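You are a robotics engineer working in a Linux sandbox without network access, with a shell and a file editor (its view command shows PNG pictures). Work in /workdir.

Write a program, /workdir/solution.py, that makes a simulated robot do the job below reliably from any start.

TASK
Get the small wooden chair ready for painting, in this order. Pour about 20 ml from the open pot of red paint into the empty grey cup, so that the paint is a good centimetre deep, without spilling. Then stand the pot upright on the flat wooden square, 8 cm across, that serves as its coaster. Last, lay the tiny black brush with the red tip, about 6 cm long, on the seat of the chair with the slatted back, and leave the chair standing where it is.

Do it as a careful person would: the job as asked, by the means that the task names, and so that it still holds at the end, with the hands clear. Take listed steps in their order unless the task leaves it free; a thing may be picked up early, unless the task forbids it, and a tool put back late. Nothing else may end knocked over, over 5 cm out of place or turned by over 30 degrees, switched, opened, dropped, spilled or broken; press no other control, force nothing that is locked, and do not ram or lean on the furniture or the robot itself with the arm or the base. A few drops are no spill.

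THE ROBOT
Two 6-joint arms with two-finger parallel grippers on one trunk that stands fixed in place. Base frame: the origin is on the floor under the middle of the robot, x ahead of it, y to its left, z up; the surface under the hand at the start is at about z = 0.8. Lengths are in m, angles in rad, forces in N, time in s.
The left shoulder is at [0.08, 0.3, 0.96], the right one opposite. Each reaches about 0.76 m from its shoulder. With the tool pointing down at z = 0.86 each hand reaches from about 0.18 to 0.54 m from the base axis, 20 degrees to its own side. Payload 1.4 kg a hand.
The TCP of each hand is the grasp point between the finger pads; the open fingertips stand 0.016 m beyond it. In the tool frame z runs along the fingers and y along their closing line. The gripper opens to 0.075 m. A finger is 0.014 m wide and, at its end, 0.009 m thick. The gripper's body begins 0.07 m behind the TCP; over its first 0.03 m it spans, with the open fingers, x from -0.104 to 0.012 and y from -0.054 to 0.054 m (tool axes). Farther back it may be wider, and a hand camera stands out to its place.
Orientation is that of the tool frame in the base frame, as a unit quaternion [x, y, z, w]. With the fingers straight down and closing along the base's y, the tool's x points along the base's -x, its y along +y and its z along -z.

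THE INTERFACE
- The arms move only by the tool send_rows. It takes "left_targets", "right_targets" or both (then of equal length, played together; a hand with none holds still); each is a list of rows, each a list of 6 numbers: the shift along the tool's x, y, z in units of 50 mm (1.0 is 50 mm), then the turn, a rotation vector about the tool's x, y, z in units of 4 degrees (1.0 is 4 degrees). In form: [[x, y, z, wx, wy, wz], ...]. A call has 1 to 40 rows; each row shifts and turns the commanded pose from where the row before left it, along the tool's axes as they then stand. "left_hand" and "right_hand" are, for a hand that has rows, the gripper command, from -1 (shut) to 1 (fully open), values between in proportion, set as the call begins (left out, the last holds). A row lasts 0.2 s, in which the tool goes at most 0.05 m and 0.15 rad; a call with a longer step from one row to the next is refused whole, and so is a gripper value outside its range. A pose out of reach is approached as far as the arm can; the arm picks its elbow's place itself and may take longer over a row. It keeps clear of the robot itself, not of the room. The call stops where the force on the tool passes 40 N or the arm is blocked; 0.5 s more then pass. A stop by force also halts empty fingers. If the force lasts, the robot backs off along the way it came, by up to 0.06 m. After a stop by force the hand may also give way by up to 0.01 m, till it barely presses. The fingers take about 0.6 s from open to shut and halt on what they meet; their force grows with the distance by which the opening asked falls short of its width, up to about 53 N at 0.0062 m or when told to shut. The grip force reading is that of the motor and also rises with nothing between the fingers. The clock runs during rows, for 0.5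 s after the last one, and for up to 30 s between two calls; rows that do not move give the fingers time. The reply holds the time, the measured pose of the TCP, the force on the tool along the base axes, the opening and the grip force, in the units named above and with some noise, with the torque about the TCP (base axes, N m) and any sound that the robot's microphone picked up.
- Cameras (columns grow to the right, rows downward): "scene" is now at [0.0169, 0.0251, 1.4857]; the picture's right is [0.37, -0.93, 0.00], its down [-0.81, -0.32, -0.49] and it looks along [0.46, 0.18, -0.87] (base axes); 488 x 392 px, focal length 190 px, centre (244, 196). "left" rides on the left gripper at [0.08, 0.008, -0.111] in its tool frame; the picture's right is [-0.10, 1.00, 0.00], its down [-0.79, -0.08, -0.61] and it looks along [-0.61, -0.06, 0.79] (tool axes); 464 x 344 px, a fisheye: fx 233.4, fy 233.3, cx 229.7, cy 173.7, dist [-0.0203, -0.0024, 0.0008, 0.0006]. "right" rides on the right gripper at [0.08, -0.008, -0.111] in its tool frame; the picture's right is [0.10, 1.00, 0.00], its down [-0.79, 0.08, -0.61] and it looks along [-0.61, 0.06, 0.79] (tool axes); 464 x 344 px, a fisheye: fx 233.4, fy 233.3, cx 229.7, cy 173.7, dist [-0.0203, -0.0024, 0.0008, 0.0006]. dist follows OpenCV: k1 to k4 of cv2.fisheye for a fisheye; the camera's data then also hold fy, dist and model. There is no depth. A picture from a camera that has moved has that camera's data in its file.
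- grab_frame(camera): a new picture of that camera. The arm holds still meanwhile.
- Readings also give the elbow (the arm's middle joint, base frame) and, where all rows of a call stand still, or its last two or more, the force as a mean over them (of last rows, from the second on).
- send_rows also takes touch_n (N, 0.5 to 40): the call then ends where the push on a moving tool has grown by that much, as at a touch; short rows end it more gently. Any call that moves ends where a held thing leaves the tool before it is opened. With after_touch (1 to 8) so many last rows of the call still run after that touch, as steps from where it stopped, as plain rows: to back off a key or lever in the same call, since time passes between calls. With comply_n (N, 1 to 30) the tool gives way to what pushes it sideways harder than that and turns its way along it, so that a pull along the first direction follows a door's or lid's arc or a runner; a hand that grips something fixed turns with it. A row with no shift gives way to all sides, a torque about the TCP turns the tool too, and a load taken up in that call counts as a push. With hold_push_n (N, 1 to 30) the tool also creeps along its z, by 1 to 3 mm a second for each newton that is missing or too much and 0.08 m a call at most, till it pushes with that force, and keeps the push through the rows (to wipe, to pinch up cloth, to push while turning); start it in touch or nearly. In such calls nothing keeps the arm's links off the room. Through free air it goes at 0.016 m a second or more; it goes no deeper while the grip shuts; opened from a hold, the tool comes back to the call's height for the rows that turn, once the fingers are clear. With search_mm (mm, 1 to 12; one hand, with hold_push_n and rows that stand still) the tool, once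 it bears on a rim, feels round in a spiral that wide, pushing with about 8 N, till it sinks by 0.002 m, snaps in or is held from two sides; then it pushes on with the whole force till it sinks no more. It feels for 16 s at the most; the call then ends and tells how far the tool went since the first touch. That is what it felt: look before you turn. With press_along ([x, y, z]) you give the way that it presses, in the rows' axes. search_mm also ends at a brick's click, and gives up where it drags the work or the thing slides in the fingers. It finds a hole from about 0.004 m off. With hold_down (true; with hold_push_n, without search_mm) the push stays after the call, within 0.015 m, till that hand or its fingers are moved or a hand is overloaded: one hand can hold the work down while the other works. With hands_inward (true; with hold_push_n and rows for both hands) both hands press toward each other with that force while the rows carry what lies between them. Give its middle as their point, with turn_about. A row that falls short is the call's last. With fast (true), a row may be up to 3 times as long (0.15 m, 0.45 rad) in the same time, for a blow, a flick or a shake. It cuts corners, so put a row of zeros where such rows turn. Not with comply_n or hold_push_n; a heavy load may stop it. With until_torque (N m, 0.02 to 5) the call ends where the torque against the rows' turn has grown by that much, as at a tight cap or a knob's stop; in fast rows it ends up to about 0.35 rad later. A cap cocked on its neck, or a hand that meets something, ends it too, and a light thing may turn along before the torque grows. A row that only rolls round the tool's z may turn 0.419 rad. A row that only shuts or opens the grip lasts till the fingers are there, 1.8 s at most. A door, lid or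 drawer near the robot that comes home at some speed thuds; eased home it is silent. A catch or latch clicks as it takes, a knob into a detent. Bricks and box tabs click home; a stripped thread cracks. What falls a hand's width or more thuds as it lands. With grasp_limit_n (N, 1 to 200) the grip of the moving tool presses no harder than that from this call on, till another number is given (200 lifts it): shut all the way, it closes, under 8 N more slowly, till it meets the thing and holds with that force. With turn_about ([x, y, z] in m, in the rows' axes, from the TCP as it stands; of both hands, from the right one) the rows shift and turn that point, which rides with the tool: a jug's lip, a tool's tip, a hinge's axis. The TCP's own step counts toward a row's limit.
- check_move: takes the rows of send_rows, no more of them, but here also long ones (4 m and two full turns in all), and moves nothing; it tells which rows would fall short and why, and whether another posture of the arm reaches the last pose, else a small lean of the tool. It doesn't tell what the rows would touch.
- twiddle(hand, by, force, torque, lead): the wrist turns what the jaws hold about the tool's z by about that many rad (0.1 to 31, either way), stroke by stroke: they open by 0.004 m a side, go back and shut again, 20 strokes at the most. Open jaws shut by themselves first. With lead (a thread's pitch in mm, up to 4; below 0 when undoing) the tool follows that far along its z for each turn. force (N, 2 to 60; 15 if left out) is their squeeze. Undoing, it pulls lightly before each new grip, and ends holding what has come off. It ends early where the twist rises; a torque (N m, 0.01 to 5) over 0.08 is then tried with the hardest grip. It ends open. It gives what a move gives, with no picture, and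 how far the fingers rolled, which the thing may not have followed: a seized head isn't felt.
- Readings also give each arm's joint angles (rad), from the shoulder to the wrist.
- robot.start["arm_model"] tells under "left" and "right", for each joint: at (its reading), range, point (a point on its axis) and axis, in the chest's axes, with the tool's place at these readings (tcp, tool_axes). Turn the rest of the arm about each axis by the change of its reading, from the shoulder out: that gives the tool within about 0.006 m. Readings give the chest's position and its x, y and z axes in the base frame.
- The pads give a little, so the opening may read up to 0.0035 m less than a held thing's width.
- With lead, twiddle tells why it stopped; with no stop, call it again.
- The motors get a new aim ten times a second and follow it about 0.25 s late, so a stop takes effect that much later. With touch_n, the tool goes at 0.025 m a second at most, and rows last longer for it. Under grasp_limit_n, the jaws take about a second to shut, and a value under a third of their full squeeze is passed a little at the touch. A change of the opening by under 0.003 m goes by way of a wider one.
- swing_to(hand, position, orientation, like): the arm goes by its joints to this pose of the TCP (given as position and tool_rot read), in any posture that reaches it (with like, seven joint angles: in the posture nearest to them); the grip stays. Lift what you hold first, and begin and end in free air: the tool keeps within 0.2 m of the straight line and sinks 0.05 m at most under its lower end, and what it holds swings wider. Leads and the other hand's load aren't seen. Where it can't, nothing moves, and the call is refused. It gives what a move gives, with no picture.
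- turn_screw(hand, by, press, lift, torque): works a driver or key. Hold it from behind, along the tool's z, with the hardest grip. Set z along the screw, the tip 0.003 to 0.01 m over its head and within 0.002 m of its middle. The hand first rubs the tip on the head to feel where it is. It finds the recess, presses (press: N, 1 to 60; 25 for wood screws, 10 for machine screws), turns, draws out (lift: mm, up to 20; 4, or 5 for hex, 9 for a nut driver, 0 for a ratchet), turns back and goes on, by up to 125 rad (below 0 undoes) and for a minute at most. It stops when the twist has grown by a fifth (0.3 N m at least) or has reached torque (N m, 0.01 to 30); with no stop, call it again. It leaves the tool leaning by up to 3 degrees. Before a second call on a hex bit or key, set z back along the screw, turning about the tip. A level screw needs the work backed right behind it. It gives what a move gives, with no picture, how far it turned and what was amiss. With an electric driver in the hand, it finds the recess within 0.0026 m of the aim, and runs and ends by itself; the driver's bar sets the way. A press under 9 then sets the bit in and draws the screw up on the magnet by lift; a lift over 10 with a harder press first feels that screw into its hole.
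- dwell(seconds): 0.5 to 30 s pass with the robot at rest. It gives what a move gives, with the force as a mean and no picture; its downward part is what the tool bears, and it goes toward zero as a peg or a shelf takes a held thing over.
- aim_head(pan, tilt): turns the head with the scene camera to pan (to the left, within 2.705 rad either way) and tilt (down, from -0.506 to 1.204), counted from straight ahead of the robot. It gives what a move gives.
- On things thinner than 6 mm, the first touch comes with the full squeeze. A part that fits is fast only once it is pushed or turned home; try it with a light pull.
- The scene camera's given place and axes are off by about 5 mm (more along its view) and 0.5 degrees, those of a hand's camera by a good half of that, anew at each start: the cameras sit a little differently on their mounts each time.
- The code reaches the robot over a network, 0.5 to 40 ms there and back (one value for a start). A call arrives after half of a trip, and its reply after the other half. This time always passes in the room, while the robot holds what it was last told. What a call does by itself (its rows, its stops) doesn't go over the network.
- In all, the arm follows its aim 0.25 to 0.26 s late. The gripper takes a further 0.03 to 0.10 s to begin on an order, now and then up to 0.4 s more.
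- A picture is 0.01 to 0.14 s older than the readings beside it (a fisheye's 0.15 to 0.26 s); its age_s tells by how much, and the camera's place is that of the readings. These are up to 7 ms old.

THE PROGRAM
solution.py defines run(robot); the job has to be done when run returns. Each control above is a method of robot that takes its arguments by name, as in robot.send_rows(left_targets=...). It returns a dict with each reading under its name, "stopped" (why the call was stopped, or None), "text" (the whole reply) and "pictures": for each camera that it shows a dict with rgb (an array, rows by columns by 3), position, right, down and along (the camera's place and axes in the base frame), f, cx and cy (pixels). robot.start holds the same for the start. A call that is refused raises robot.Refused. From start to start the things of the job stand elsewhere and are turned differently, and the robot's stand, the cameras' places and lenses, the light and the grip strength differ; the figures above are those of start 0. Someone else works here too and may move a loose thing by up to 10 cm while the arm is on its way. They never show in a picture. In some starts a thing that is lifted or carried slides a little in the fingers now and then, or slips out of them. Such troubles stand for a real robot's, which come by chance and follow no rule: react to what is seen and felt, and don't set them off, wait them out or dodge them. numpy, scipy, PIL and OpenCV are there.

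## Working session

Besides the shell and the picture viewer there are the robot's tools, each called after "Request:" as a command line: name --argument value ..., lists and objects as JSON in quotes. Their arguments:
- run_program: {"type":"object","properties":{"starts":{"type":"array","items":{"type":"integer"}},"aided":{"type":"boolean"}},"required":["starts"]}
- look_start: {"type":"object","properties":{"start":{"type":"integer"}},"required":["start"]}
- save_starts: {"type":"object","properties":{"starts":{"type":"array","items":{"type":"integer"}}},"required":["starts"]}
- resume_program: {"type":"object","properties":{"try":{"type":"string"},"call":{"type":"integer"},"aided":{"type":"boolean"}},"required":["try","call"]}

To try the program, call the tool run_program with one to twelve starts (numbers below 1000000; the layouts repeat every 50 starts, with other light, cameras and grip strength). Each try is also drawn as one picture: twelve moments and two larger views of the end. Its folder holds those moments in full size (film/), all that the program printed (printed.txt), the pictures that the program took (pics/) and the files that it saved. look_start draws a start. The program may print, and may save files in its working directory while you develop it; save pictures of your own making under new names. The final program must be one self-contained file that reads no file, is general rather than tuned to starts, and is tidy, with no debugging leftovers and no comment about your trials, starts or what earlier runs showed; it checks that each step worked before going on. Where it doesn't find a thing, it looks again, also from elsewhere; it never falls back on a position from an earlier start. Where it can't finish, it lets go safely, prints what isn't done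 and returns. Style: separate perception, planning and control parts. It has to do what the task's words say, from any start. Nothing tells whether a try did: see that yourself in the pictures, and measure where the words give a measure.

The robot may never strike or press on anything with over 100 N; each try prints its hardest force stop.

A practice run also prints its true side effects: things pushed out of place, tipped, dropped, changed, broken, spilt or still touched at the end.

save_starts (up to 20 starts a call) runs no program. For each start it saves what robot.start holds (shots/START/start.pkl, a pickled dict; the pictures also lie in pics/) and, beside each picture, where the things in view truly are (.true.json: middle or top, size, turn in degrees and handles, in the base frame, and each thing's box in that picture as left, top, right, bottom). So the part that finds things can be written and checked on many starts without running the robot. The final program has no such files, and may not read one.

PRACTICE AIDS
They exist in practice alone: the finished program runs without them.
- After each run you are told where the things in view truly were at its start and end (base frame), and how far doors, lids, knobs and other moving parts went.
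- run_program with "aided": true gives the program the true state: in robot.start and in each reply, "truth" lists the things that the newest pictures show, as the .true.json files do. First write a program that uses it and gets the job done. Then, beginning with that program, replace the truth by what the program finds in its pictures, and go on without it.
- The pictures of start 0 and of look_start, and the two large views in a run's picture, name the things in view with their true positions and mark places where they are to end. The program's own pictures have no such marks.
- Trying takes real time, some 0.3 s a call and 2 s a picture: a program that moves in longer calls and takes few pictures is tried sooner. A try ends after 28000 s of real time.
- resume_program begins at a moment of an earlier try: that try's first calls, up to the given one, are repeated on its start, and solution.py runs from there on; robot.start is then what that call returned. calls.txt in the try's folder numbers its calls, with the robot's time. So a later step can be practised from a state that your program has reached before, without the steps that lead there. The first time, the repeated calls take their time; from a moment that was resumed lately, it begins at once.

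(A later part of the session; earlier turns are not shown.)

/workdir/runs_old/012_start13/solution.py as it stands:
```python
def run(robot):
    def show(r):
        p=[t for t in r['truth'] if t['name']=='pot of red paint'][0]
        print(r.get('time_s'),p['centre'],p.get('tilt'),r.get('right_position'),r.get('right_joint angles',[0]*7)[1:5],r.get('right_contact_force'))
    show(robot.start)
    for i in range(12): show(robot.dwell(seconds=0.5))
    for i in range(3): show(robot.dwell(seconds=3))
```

Request:
run_program --starts '[4003,4004,4007,4009,4011,4012,4014,4016,4022,4025,4027,4032]'

```text
start 4003: the program ran to its end; ended at 448 s after 185 calls; force stops 0; side effects: none; picture: runs/047_start4003/film.png
truly, at the start (base frame, m): pot of red paint middle [0.633, 0.085, 0.823], turned 52.0 degrees; paint mixing cup middle [0.45, 0.106, 0.823], turned 30.0 degrees; seat blank middle [0.597, -0.171, 0.804], turned -36.0 degrees; stubby brush middle [0.436, 0.247, 0.802], turned -180.0 degrees; small wooden chair middle [0.611, 0.241, 0.885], turned -160.0 degrees; lid of the green paint middle [0.72, 0.295, 0.845], turned 180.0 degrees; pot of green paint middle [0.72, 0.295, 0.823], turned 180.0 degrees; rinsing glass middle [0.715, 0.405, 0.846], turned 180.0 degrees; lid of the red paint middle [0.75, 0.2, 0.806], turned -180.0 degrees; lid of the blue paint middle [0.8, 0.295, 0.845], turned 180.0 degrees; pot of blue paint middle [0.8, 0.295, 0.823], turned 180.0 degrees; model table middle [0.76, 0.525, 0.85], turned 172.0 degrees
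truly, at the end (base frame, m): pot of red paint middle [0.595, -0.167, 0.832], turned 37.0 degrees; paint mixing cup middle [0.45, 0.106, 0.823], turned 30.0 degrees; seat blank middle [0.599, -0.171, 0.804], turned -36.0 degrees; stubby brush middle [0.614, 0.216, 0.873], turned -141.0 degrees; small wooden chair middle [0.612, 0.241, 0.885], turned -160.0 degrees
truly, parts that move: teach arm fore link turns from 0 (shut) to 100 (open) degrees: 0 at the start, 0 to 0 on the way, 0 at the end; teach arm hand turns from 0 (shut) to 110 (open) degrees: 0 at the start, 0 to 0 on the way, 0 at the end; teach arm upper link turns from 0 (shut) to 60 (open) degrees: -0 at the start, -0 to -0 on the way, -0 at the end
Done: pouring the paint.
Done: standing the pot on its coaster.
Done: laying the brush on the chair.

start 4004: the program ran to its end; ended at 386 s after 158 calls; force stops 0; side effects: none; picture: runs/047_start4004/film.png
truly, at the start (base frame, m): pot of red paint middle [0.533, -0.147, 0.823], turned -164.0 degrees; paint mixing cup middle [0.443, 0.012, 0.823], turned 1.0 degrees; seat blank middle [0.687, -0.023, 0.804], turned -39.0 degrees; stubby brush middle [0.475, 0.167, 0.802], turned -126.0 degrees; small wooden chair middle [0.565, 0.254, 0.885], turned -73.0 degrees; rinsing glass middle [0.665, 0.355, 0.846], turned 180.0 degrees; lid of the green paint middle [0.67, 0.245, 0.845], turned 180.0 degrees; pot of green paint middle [0.67, 0.245, 0.823], turned 180.0 degrees; lid of the red paint middle [0.7, 0.15, 0.806], turned -180.0 degrees; model table middle [0.71, 0.475, 0.85], turned 172.0 degrees; lid of the blue paint middle [0.75, 0.245, 0.845], turned 180.0 degrees; pot of blue paint middle [0.75, 0.245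, 0.823], turned 180.0 degrees
truly, at the end (base frame, m): pot of red paint middle [0.692, -0.02, 0.832], turned 153.0 degrees; paint mixing cup middle [0.443, 0.012, 0.823], turned 1.0 degrees; seat blank middle [0.69, -0.022, 0.804], turned -40.0 degrees; stubby brush middle [0.583, 0.253, 0.873], turned 127.0 degrees; small wooden chair middle [0.565, 0.254, 0.885], turned -72.0 degrees
truly, parts that move: teach arm fore link turns from 0 (shut) to 100 (open) degrees: 0 at the start, 0 to 0 on the way, 0 at the end; teach arm hand turns from 0 (shut) to 110 (open) degrees: 0 at the start, 0 to 0 on the way, 0 at the end; teach arm upper link turns from 0 (shut) to 60 (open) degrees: -0 at the start, -0 to -0 on the way, -0 at the end; teach arm swivel turns from 0 (shut) to -45 (open) degrees: -0 at the start, -0 to -0 on the way, -0 at the end
Done: pouring the paint.
Done: standing the pot on its coaster.
Done: laying the brush on the chair.

start 4007: the program ran to its end; ended at 431 s after 189 calls; force stops 0; side effects: none; picture: runs/047_start4007/film.png
truly, at the start (base frame, m): pot of red paint middle [0.601, -0.025, 0.823], turned -24.0 degrees; paint mixing cup middle [0.592, 0.065, 0.823], turned -178.0 degrees; seat blank middle [0.593, -0.138, 0.804], turned -169.0 degrees; stubby brush middle [0.505, 0.098, 0.802], turned -160.0 degrees; small wooden chair middle [0.531, 0.431, 0.885], turned -28.0 degrees; lid of the green paint middle [0.72, 0.295, 0.845], turned 180.0 degrees; pot of green paint middle [0.72, 0.295, 0.823], turned 180.0 degrees; rinsing glass middle [0.715, 0.405, 0.846], turned 180.0 degrees; lid of the red paint middle [0.75, 0.2, 0.806], turned -180.0 degrees; lid of the blue paint middle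 [0.8, 0.295, 0.845], turned 180.0 degrees; pot of blue paint middle [0.8, 0.295, 0.823], turned 180.0 degrees; model table middle [0.76, 0.525, 0.85], turned 172.0 degrees
truly, at the end (base frame, m): pot of red paint middle [0.598, -0.137, 0.832], turned -4.0 degrees; paint mixing cup middle [0.592, 0.065, 0.823], turned -178.0 degrees; seat blank middle [0.593, -0.138, 0.804], turned -169.0 degrees; stubby brush middle [0.538, 0.455, 0.873], turned 133.0 degrees; small wooden chair middle [0.531, 0.431, 0.885], turned -28.0 degrees
truly, parts that move: teach arm fore link turns from 0 (shut) to 100 (open) degrees: 0 at the start, 0 to 0 on the way, 0 at the end; teach arm hand turns from 0 (shut) to 110 (open) degrees: 0 at the start, 0 to 0 on the way, 0 at the end; teach arm upper link turns from 0 (shut) to 60 (open) degrees: -0 at the start, -0 to -0 on the way, -0 at the end
Done: pouring the paint.
Done: standing the pot on its coaster.
Done: laying the brush on the chair.

start 4009: the program ran to its end; ended at 367 s after 154 calls; force stops 0; side effects: none; picture: runs/047_start4009/film.png
truly, at the start (base frame, m): pot of red paint middle [0.495, -0.195, 0.823], turned 8.0 degrees; paint mixing cup middle [0.394, 0.037, 0.823], turned 65.0 degrees; seat blank middle [0.636, -0.061, 0.804], turned 171.0 degrees; stubby brush middle [0.577, 0.118, 0.802], turned -135.0 degrees; small wooden chair middle [0.426, 0.195, 0.885], turned -118.0 degrees; rinsing glass middle [0.665, 0.305, 0.846], turned 180.0 degrees; lid of the green paint middle [0.67, 0.195, 0.845], turned 180.0 degrees; pot of green paint middle [0.67, 0.195, 0.823], turned 180.0 degrees; model table middle [0.71, 0.425, 0.85], turned 172.0 degrees; lid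 of the blue paint middle [0.75, 0.195, 0.845], turned 180.0 degrees; pot of blue paint middle [0.75, 0.195, 0.823], turned 180.0 degrees; lid of the red paint middle [0.7, 0.1, 0.806], turned -180.0 degrees; red art brush middle [0.825, 0.265, 0.805], turned 3.0 degrees; blue art brush middle [0.83, 0.305, 0.805], turned -3.0 degrees; beeswax block middle [0.675, 0.64, 0.811], turned -85.0 degrees; model stool middle [0.88, 0.39, 0.837], turned -168.0 degrees
truly, at the end (base frame, m): pot of red paint middle [0.642, -0.059, 0.832], turned -172.0 degrees; paint mixing cup middle [0.394, 0.037, 0.823], turned 65.0 degrees; seat blank middle [0.637, -0.06, 0.804], turned 171.0 degrees; stubby brush middle [0.441, 0.189, 0.873], turned -123.0 degrees; small wooden chair middle [0.427, 0.195, 0.885], turned -118.0 degrees
truly, parts that move: teach arm fore link turns from 0 (shut) to 100 (open) degrees: 0 at the start, 0 to 0 on the way, 0 at the end; teach arm upper link turns from 0 (shut) to 60 (open) degrees: -0 at the start, -0 to -0 on the way, -0 at the end; teach arm swivel turns from 0 (shut) to -45 (open) degrees: -0 at the start, -0 to -0 on the way, -0 at the end; teach arm hand turns from 0 (shut) to 110 (open) degrees: 0 at the start, 0 to 0 on the way, 0 at the end
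Done: pouring the paint.
Done: standing the pot on its coaster.
Done: laying the brush on the chair.

start 4011: the program ran to its end; ended at 298 s after 121 calls; force stops 0; side effects: none; picture: runs/047_start4011/film.png
truly, at the start (base frame, m): pot of red paint middle [0.51, -0.076, 0.823], turned 52.0 degrees; paint mixing cup middle [0.44, 0.015, 0.823], turned -53.0 degrees; seat blank middle [0.49, -0.223, 0.804], turned 129.0 degrees; small wooden chair middle [0.448, 0.338, 0.885], turned 119.0 degrees; rinsing glass middle [0.665, 0.305, 0.846], turned 180.0 degrees; lid of the green paint middle [0.67, 0.195, 0.845], turned 180.0 degrees; pot of green paint middle [0.67, 0.195, 0.823], turned 180.0 degrees; model table middle [0.71, 0.425, 0.85], turned 172.0 degrees; lid of the red paint middle [0.7, 0.1, 0.806], turned -180.0 degrees
truly, at the end (base frame, m): pot of red paint middle [0.491, -0.22, 0.832], turned 74.0 degrees; paint mixing cup middle [0.44, 0.015, 0.823], turned -53.0 degrees; seat blank middle [0.49, -0.223, 0.804], turned 129.0 degrees; stubby brush middle [0.429, 0.332, 0.873], turned 87.0 degrees; small wooden chair middle [0.448, 0.338, 0.885], turned 119.0 degrees
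truly, parts that move: teach arm hand turns from 0 (shut) to 110 (open) degrees: 0 at the start, 0 to 0 on the way, 0 at the end; teach arm fore link turns from 0 (shut) to 100 (open) degrees: 0 at the start, 0 to 0 on the way, 0 at the end
Done: pouring the paint.
Done: standing the pot on its coaster.
Done: laying the brush on the chair.

start 4012: the program ran to its end; ended at 357 s after 153 calls; force stops 0; side effects: none; picture: runs/047_start4012/film.png
truly, at the start (base frame, m): pot of red paint middle [0.633, -0.021, 0.823], turned -120.0 degrees; paint mixing cup middle [0.46, -0.007, 0.823], turned -167.0 degrees; seat blank middle [0.567, -0.256, 0.804], turned -148.0 degrees; stubby brush middle [0.61, 0.112, 0.802], turned 28.0 degrees; small wooden chair middle [0.544, 0.333, 0.885], turned 111.0 degrees; rinsing glass middle [0.715, 0.305, 0.846], turned 180.0 degrees; lid of the green paint middle [0.72, 0.195, 0.845], turned 180.0 degrees; pot of green paint middle [0.72, 0.195, 0.823], turned 180.0 degrees; model table middle [0.76, 0.425, 0.85], turned 172.0 degrees; lid of the red paint middle [0.75, 0.1, 0.806], turned -180.0 degrees; lid of the blue paint middle [0.8, 0.195, 0.845], turned 180.0 degrees; pot of blue paint middle [0.8, 0.195, 0.823], turned 180.0 degrees
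truly, at the end (base frame, m): pot of red paint middle [0.572, -0.258, 0.832], turned 41.0 degrees; paint mixing cup middle [0.46, -0.007, 0.823], turned -167.0 degrees; seat blank middle [0.568, -0.256, 0.804], turned -149.0 degrees; stubby brush middle [0.526, 0.326, 0.873], turned -38.0 degrees; small wooden chair middle [0.544, 0.333, 0.885], turned 111.0 degrees
truly, parts that move: teach arm fore link turns from 0 (shut) to 100 (open) degrees: 0 at the start, 0 to 0 on the way, 0 at the end; teach arm hand turns from 0 (shut) to 110 (open) degrees: 0 at the start, 0 to 0 on the way, 0 at the end; teach arm upper link turns from 0 (shut) to 60 (open) degrees: -0 at the start, -0 to -0 on the way, -0 at the end; teach arm swivel turns from 0 (shut) to -45 (open) degrees: -0 at the start, -0 to -0 on the way, -0 at the end
Done: pouring the paint.
Done: standing the pot on its coaster.
Done: laying the brush on the chair.

start 4014: the program ran to its end; ended at 419 s after 181 calls; force stops 0; side effects: none; picture: runs/047_start4014/film.png
truly, at the start (base frame, m): pot of red paint middle [0.495, -0.119, 0.823], turned 135.0 degrees; paint mixing cup middle [0.639, 0.091, 0.823], turned 57.0 degrees; seat blank middle [0.686, -0.279, 0.804], turned 140.0 degrees; stubby brush middle [0.518, 0.136, 0.802], turned 106.0 degrees; small wooden chair middle [0.629, 0.213, 0.885], turned 10.0 degrees; rinsing glass middle [0.715, 0.355, 0.846], turned 180.0 degrees; lid of the green paint middle [0.72, 0.245, 0.845], turned 180.0 degrees; pot of green paint middle [0.72, 0.245, 0.823], turned 180.0 degrees; lid of the red paint middle [0.75, 0.15, 0.806], turned -180.0 degrees; model table middle [0.76, 0.475, 0.85], turned 172.0 degrees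; lid of the blue paint middle [0.8, 0.245, 0.845], turned 180.0 degrees; pot of blue paint middle [0.8, 0.245, 0.823], turned 180.0 degrees
truly, at the end (base frame, m): pot of red paint middle [0.685, -0.276, 0.832], turned 128.0 degrees; paint mixing cup middle [0.639, 0.091, 0.823], turned 57.0 degrees; seat blank middle [0.686, -0.279, 0.804], turned 139.0 degrees; stubby brush middle [0.627, 0.23, 0.873], turned 160.0 degrees; small wooden chair middle [0.629, 0.213, 0.885], turned 10.0 degrees
truly, parts that move: teach arm fore link turns from 0 (shut) to 100 (open) degrees: 0 at the start, 0 to 0 on the way, 0 at the end; teach arm upper link turns from 0 (shut) to 60 (open) degrees: -0 at the start, -0 to -0 on the way, -0 at the end; teach arm hand turns from 0 (shut) to 110 (open) degrees: 0 at the start, 0 to 0 on the way, 0 at the end; turntable plate turns from 0 (shut) to 90 (open) degrees: 0 at the start, 0 to 0 on the way, 0 at the end
Done: pouring the paint.
Done: standing the pot on its coaster.
Done: laying the brush on the chair.

start 4016: the program ran to its end; ended at 308 s after 119 calls; force stops 0; side effects: none; picture: runs/047_start4016/film.png
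truly, at the start (base frame, m): pot of red paint middle [0.432, -0.087, 0.823], turned 6.0 degrees; paint mixing cup middle [0.556, -0.021, 0.823], turned -55.0 degrees; seat blank middle [0.538, -0.187, 0.804], turned 61.0 degrees; stubby brush middle [0.424, -0.003, 0.802], turned -62.0 degrees; small wooden chair middle [0.409, 0.211, 0.885], turned 179.0 degrees; rinsing glass middle [0.665, 0.305, 0.846], turned 180.0 degrees; lid of the green paint middle [0.67, 0.195, 0.845], turned 180.0 degrees; pot of green paint middle [0.67, 0.195, 0.823], turned 180.0 degrees; model table middle [0.71, 0.425, 0.85], turned 172.0 degrees; lid of the blue paint middle [0.75, 0.195, 0.845], turned 180.0 degrees; pot of blue paint middle [0.75, 0.195, 0.823], turned 180.0 degrees; lid of the red paint middle [0.7, 0.1, 0.806], turned -180.0 degrees; red art brush middle [0.825, 0.265, 0.805], turned 3.0 degrees; blue art brush middle [0.83, 0.305, 0.805], turned -3.0 degrees; beeswax block middle [0.675, 0.64, 0.811], turned -85.0 degrees; model stool middle [0.88, 0.39, 0.837], turned -168.0 degrees
truly, at the end (base frame, m): pot of red paint middle [0.533, -0.183, 0.832], turned -160.0 degrees; paint mixing cup middle [0.556, -0.021, 0.823], turned -55.0 degrees; seat blank middle [0.538, -0.187, 0.804], turned 61.0 degrees; stubby brush middle [0.406, 0.187, 0.873], turned 17.0 degrees; small wooden chair middle [0.409, 0.211, 0.885], turned 179.0 degrees
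truly, parts that move: teach arm fore link turns from 0 (shut) to 100 (open) degrees: 0 at the start, 0 to 0 on the way, 0 at the end; teach arm hand turns from 0 (shut) to 110 (open) degrees: 0 at the start, 0 to 0 on the way, 0 at the end; teach arm upper link turns from 0 (shut) to 60 (open) degrees: -0 at the start, -0 to -0 on the way, -0 at the end
Done: pouring the paint.
Done: standing the pot on its coaster.
Done: laying the brush on the chair.

start 4022: the program ran to its end; ended at 362 s after 150 calls; force stops 0; side effects: none; picture: runs/047_start4022/film.png
truly, at the start (base frame, m): pot of red paint middle [0.454, -0.059, 0.823], turned 43.0 degrees; paint mixing cup middle [0.601, 0.107, 0.823], turned 127.0 degrees; seat blank middle [0.662, -0.238, 0.804], turned 82.0 degrees; stubby brush middle [0.461, 0.041, 0.802], turned -148.0 degrees; small wooden chair middle [0.584, 0.287, 0.885], turned -57.0 degrees; rinsing glass middle [0.715, 0.305, 0.846], turned 180.0 degrees; lid of the green paint middle [0.72, 0.195, 0.845], turned 180.0 degrees; pot of green paint middle [0.72, 0.195, 0.823], turned 180.0 degrees; model table middle [0.76, 0.425, 0.85], turned 172.0 degrees; lid of the red paint middle [0.75, 0.1, 0.806], turned -180.0 degrees; lid of the blue paint middle [0.8, 0.195, 0.845], turned 180.0 degrees; pot of blue paint middle [0.8, 0.195, 0.823], turned 180.0 degrees
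truly, at the end (base frame, m): pot of red paint middle [0.665, -0.238, 0.832], turned 15.0 degrees; paint mixing cup middle [0.601, 0.107, 0.823], turned 127.0 degrees; seat blank middle [0.662, -0.238, 0.804], turned 82.0 degrees; stubby brush middle [0.604, 0.307, 0.873], turned 118.0 degrees; small wooden chair middle [0.584, 0.287, 0.885], turned -57.0 degrees
truly, parts that move: teach arm upper link turns from 0 (shut) to 60 (open) degrees: -0 at the start, -0 to -0 on the way, -0 at the end; teach arm hand turns from 0 (shut) to 110 (open) degrees: 0 at the start, 0 to 0 on the way, 0 at the end; teach arm fore link turns from 0 (shut) to 100 (open) degrees: 0 at the start, 0 to 0 on the way, 0 at the end
Done: pouring the paint.
Done: standing the pot on its coaster.
Done: laying the brush on the chair.

start 4025: the program ran to its end; ended at 351 s after 156 calls; force stops 0; side effects: none; picture: runs/047_start4025/film.png
truly, at the start (base frame, m): pot of red paint middle [0.517, -0.068, 0.823], turned -160.0 degrees; paint mixing cup middle [0.478, 0.027, 0.823], turned -6.0 degrees; seat blank middle [0.598, -0.22, 0.804], turned -12.0 degrees; stubby brush middle [0.43, 0.101, 0.802], turned -65.0 degrees; small wooden chair middle [0.584, 0.343, 0.885], turned -139.0 degrees; rinsing glass middle [0.715, 0.355, 0.846], turned 180.0 degrees; lid of the green paint middle [0.72, 0.245, 0.845], turned 180.0 degrees; pot of green paint middle [0.72, 0.245, 0.823], turned 180.0 degrees; lid of the red paint middle [0.75, 0.15, 0.806], turned -180.0 degrees; model table middle [0.76, 0.475, 0.85], turned 172.0 degrees; lid of the blue paint middle [0.8, 0.245, 0.845], turned 180.0 degrees; pot of blue paint middle [0.8, 0.245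, 0.823], turned 180.0 degrees
truly, at the end (base frame, m): pot of red paint middle [0.601, -0.219, 0.832], turned -132.0 degrees; paint mixing cup middle [0.478, 0.027, 0.823], turned -6.0 degrees; seat blank middle [0.598, -0.22, 0.804], turned -12.0 degrees; stubby brush middle [0.603, 0.326, 0.873], turned 47.0 degrees; small wooden chair middle [0.584, 0.343, 0.885], turned -139.0 degrees
Done: pouring the paint.
Done: standing the pot on its coaster.
Done: laying the brush on the chair.

start 4027: the program ran to its end; ended at 413 s after 189 calls; force stops 0; side effects: none; picture: runs/047_start4027/film.png
truly, at the start (base frame, m): pot of red paint middle [0.599, -0.165, 0.823], turned -48.0 degrees; paint mixing cup middle [0.525, -0.018, 0.823], turned 135.0 degrees; seat blank middle [0.638, -0.322, 0.804], turned -102.0 degrees; stubby brush middle [0.366, 0.003, 0.802], turned -82.0 degrees; small wooden chair middle [0.523, 0.339, 0.885], turned 151.0 degrees; rinsing glass middle [0.665, 0.305, 0.846], turned 180.0 degrees; lid of the green paint middle [0.67, 0.195, 0.845], turned 180.0 degrees; pot of green paint middle [0.67, 0.195, 0.823], turned 180.0 degrees; model table middle [0.71, 0.425, 0.85], turned 172.0 degrees; lid of the blue paint middle [0.75, 0.195, 0.845], turned 180.0 degrees; lid of the red paint middle [0.7, 0.1, 0.806], turned -180.0 degrees; pot of blue paint middle [0.75, 0.195, 0.823], turned 180.0 degrees; beeswax block middle [0.675, 0.64, 0.811], turned -85.0 degrees; red art brush middle [0.825, 0.265, 0.805], turned 3.0 degrees
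truly, at the end (base frame, m): pot of red paint middle [0.643, -0.321, 0.832], turned 99.0 degrees; paint mixing cup middle [0.525, -0.018, 0.823], turned 135.0 degrees; seat blank middle [0.638, -0.322, 0.804], turned -102.0 degrees; stubby brush middle [0.518, 0.319, 0.873], turned -10.0 degrees; small wooden chair middle [0.528, 0.34, 0.885], turned 151.0 degrees
truly, parts that move: teach arm fore link turns from 0 (shut) to 100 (open) degrees: 0 at the start, 0 to 0 on the way, 0 at the end; teach arm hand turns from 0 (shut) to 110 (open) degrees: 0 at the start, 0 to 0 on the way, 0 at the end; teach arm upper link turns from 0 (shut) to 60 (open) degrees: -0 at the start, -0 to -0 on the way, -0 at the end; teach arm swivel turns from 0 (shut) to -45 (open) degrees: -0 at the start, -0 to -0 on the way, -0 at the end; turntable plate turns from 0 (shut) to 90 (open) degrees: 0 at the start, 0 to 0 on the way, 0 at the end
Done: pouring the paint.
Done: standing the pot on its coaster.
Done: laying the brush on the chair.

start 4032: the program ran to its end; ended at 350 s after 155 calls; force stops 0; side effects: none; picture: runs/047_start4032/film.png
truly, at the start (base frame, m): pot of red paint middle [0.528, -0.19, 0.823], turned -91.0 degrees; paint mixing cup middle [0.591, 0.007, 0.823], turned 179.0 degrees; seat blank middle [0.653, -0.243, 0.804], turned -56.0 degrees; stubby brush middle [0.477, 0.041, 0.802], turned 132.0 degrees; small wooden chair middle [0.567, 0.414, 0.885], turned -151.0 degrees; rinsing glass middle [0.715, 0.355, 0.846], turned 180.0 degrees; lid of the green paint middle [0.72, 0.245, 0.845], turned 180.0 degrees; pot of green paint middle [0.72, 0.245, 0.823], turned 180.0 degrees; lid of the red paint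 middle [0.75, 0.15, 0.806], turned -180.0 degrees; model table middle [0.76, 0.475, 0.85], turned 172.0 degrees; lid of the blue paint middle [0.8, 0.245, 0.845], turned 180.0 degrees; pot of blue paint middle [0.8, 0.245, 0.823], turned 180.0 degrees
truly, at the end (base frame, m): pot of red paint middle [0.655, -0.242, 0.832], turned -110.0 degrees; paint mixing cup middle [0.591, 0.007, 0.823], turned 179.0 degrees; seat blank middle [0.653, -0.243, 0.804], turned -57.0 degrees; stubby brush middle [0.579, 0.393, 0.873], turned -133.0 degrees; small wooden chair middle [0.567, 0.414, 0.885], turned -151.0 degrees
truly, parts that move: teach arm fore link turns from 0 (shut) to 100 (open) degrees: 0 at the start, 0 to 0 on the way, 0 at the end; teach arm hand turns from 0 (shut) to 110 (open) degrees: 0 at the start, 0 to 0 on the way, 0 at the end; teach arm upper link turns from 0 (shut) to 60 (open) degrees: -0 at the start, -0 to -0 on the way, -0 at the end; turntable plate turns from 0 (shut) to 90 (open) degrees: 0 at the start, 0 to 0 on the way, 0 at the end
Done: pouring the paint.
Done: standing the pot on its coaster.
Done: laying the brush on the chair.
```

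```bash
cd /workdir && export OMP_NUM_THREADS=1 OPENBLAS_NUM_THREADS=1; python -m dev.fin 047; python -m dev.hd2 047; cmp solution.py runs/047_start4032/solution.py && cmp solution.py runs/045_start2019/solution.py && echo same file; echo; grep -h "Trying again" runs/04[567]*/printed.txt | sed 's/row [0-9]*/row N/' | sort | uniq -c; echo; grep -l "not where it was expected" runs/0[23]*/printed.txt runs/04*/printed.txt | wc -l
```

```text
4003 mm [15.1] ml [21]
4004 mm [14.5, 14.5] ml [20, 20]
4007 mm [14.0] ml [19]
4009 mm [12.8, 14.0] ml [18, 19]
4011 mm [14.6, 14.6] ml [20, 20]
4012 mm [15.0] ml [21]
4014 mm [17.1, 18.0] ml [24, 26]
4016 mm [14.6, 16.8, 15.7, 15.8, 14.9, 14.5] ml [20, 24, 22, 22, 21, 20]
4022 mm [14.9] ml [21]
4025 mm [15.4, 17.5] ml [22, 25]
4027 mm [15.8, 16.6, 15.4, 17.0] ml [22, 24, 22, 24]
4032 mm [14.8] ml [21]
4003 [0.0, 0.0, 14.2, 14.2, 14.6, 14.5] 20.3
4004 [0.0, 14.9, 14.9, 14.0, 14.1] 19.6
4007 [0.0, 0.0, 12.0, 12.2, 12.0, 11.8] 16.1
4009 [0.0, 14.1, 13.9, 13.5, 13.3] 18.4
4011 [0.0, 15.1, 14.9, 13.9] 19.3
4012 [0.0, 0.0, 14.9, 14.9, 14.6] 20.4
4014 [0.0, 0.0, 13.9, 13.9, 14.2, 14.0] 19.5
4016 [0.0, 14.2, 14.2, 14.2] 19.8
4022 [0.0, 14.6, 14.8, 14.2, 14.3] 19.9
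4025 [0.0, 14.3, 14.4, 14.0, 13.7] 19.0
4027 [0.0, 0.0, 14.3, 14.2, 13.8, 13.8] 19.2
4032 [0.0, 15.1, 15.2, 14.8, 14.7] 20.6
same file

      7 Trying again: the right arm stopped: stopped in row N (right hand): the held thing left the tool; the commanded pose is now the measured one.

7
```

View /workdir/pics/a.png

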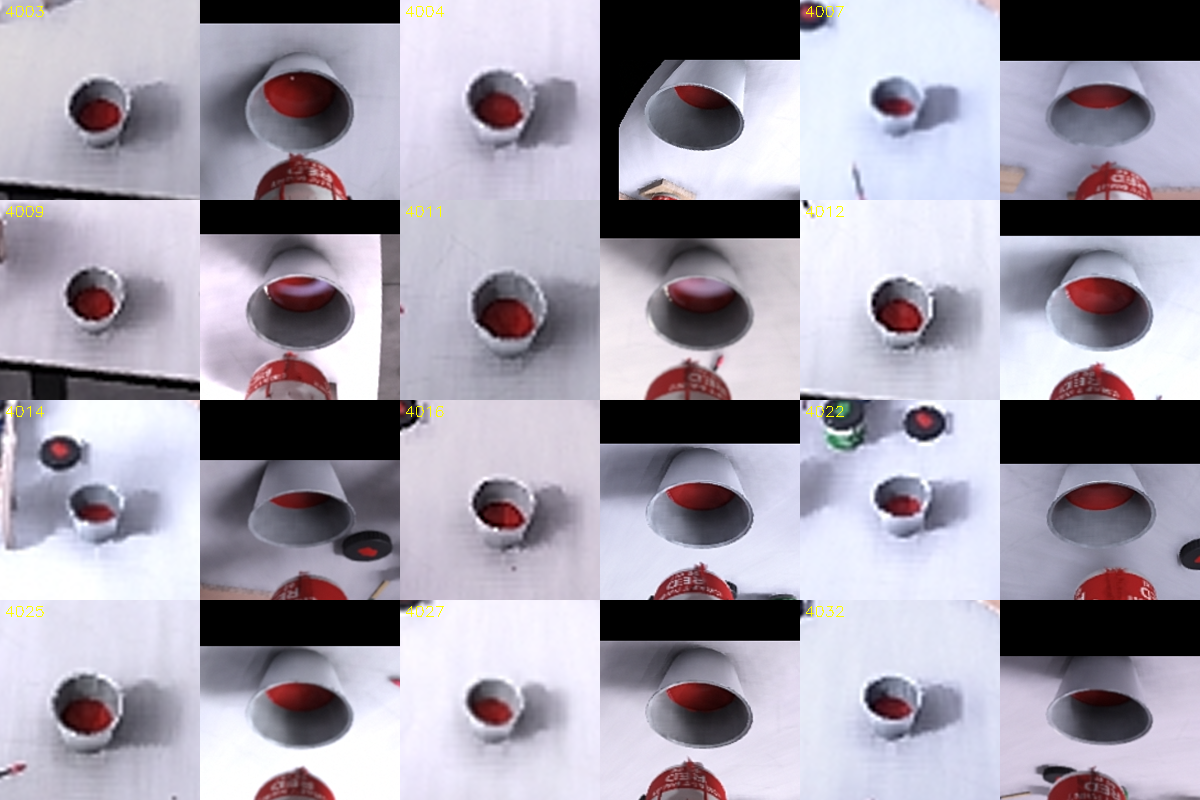

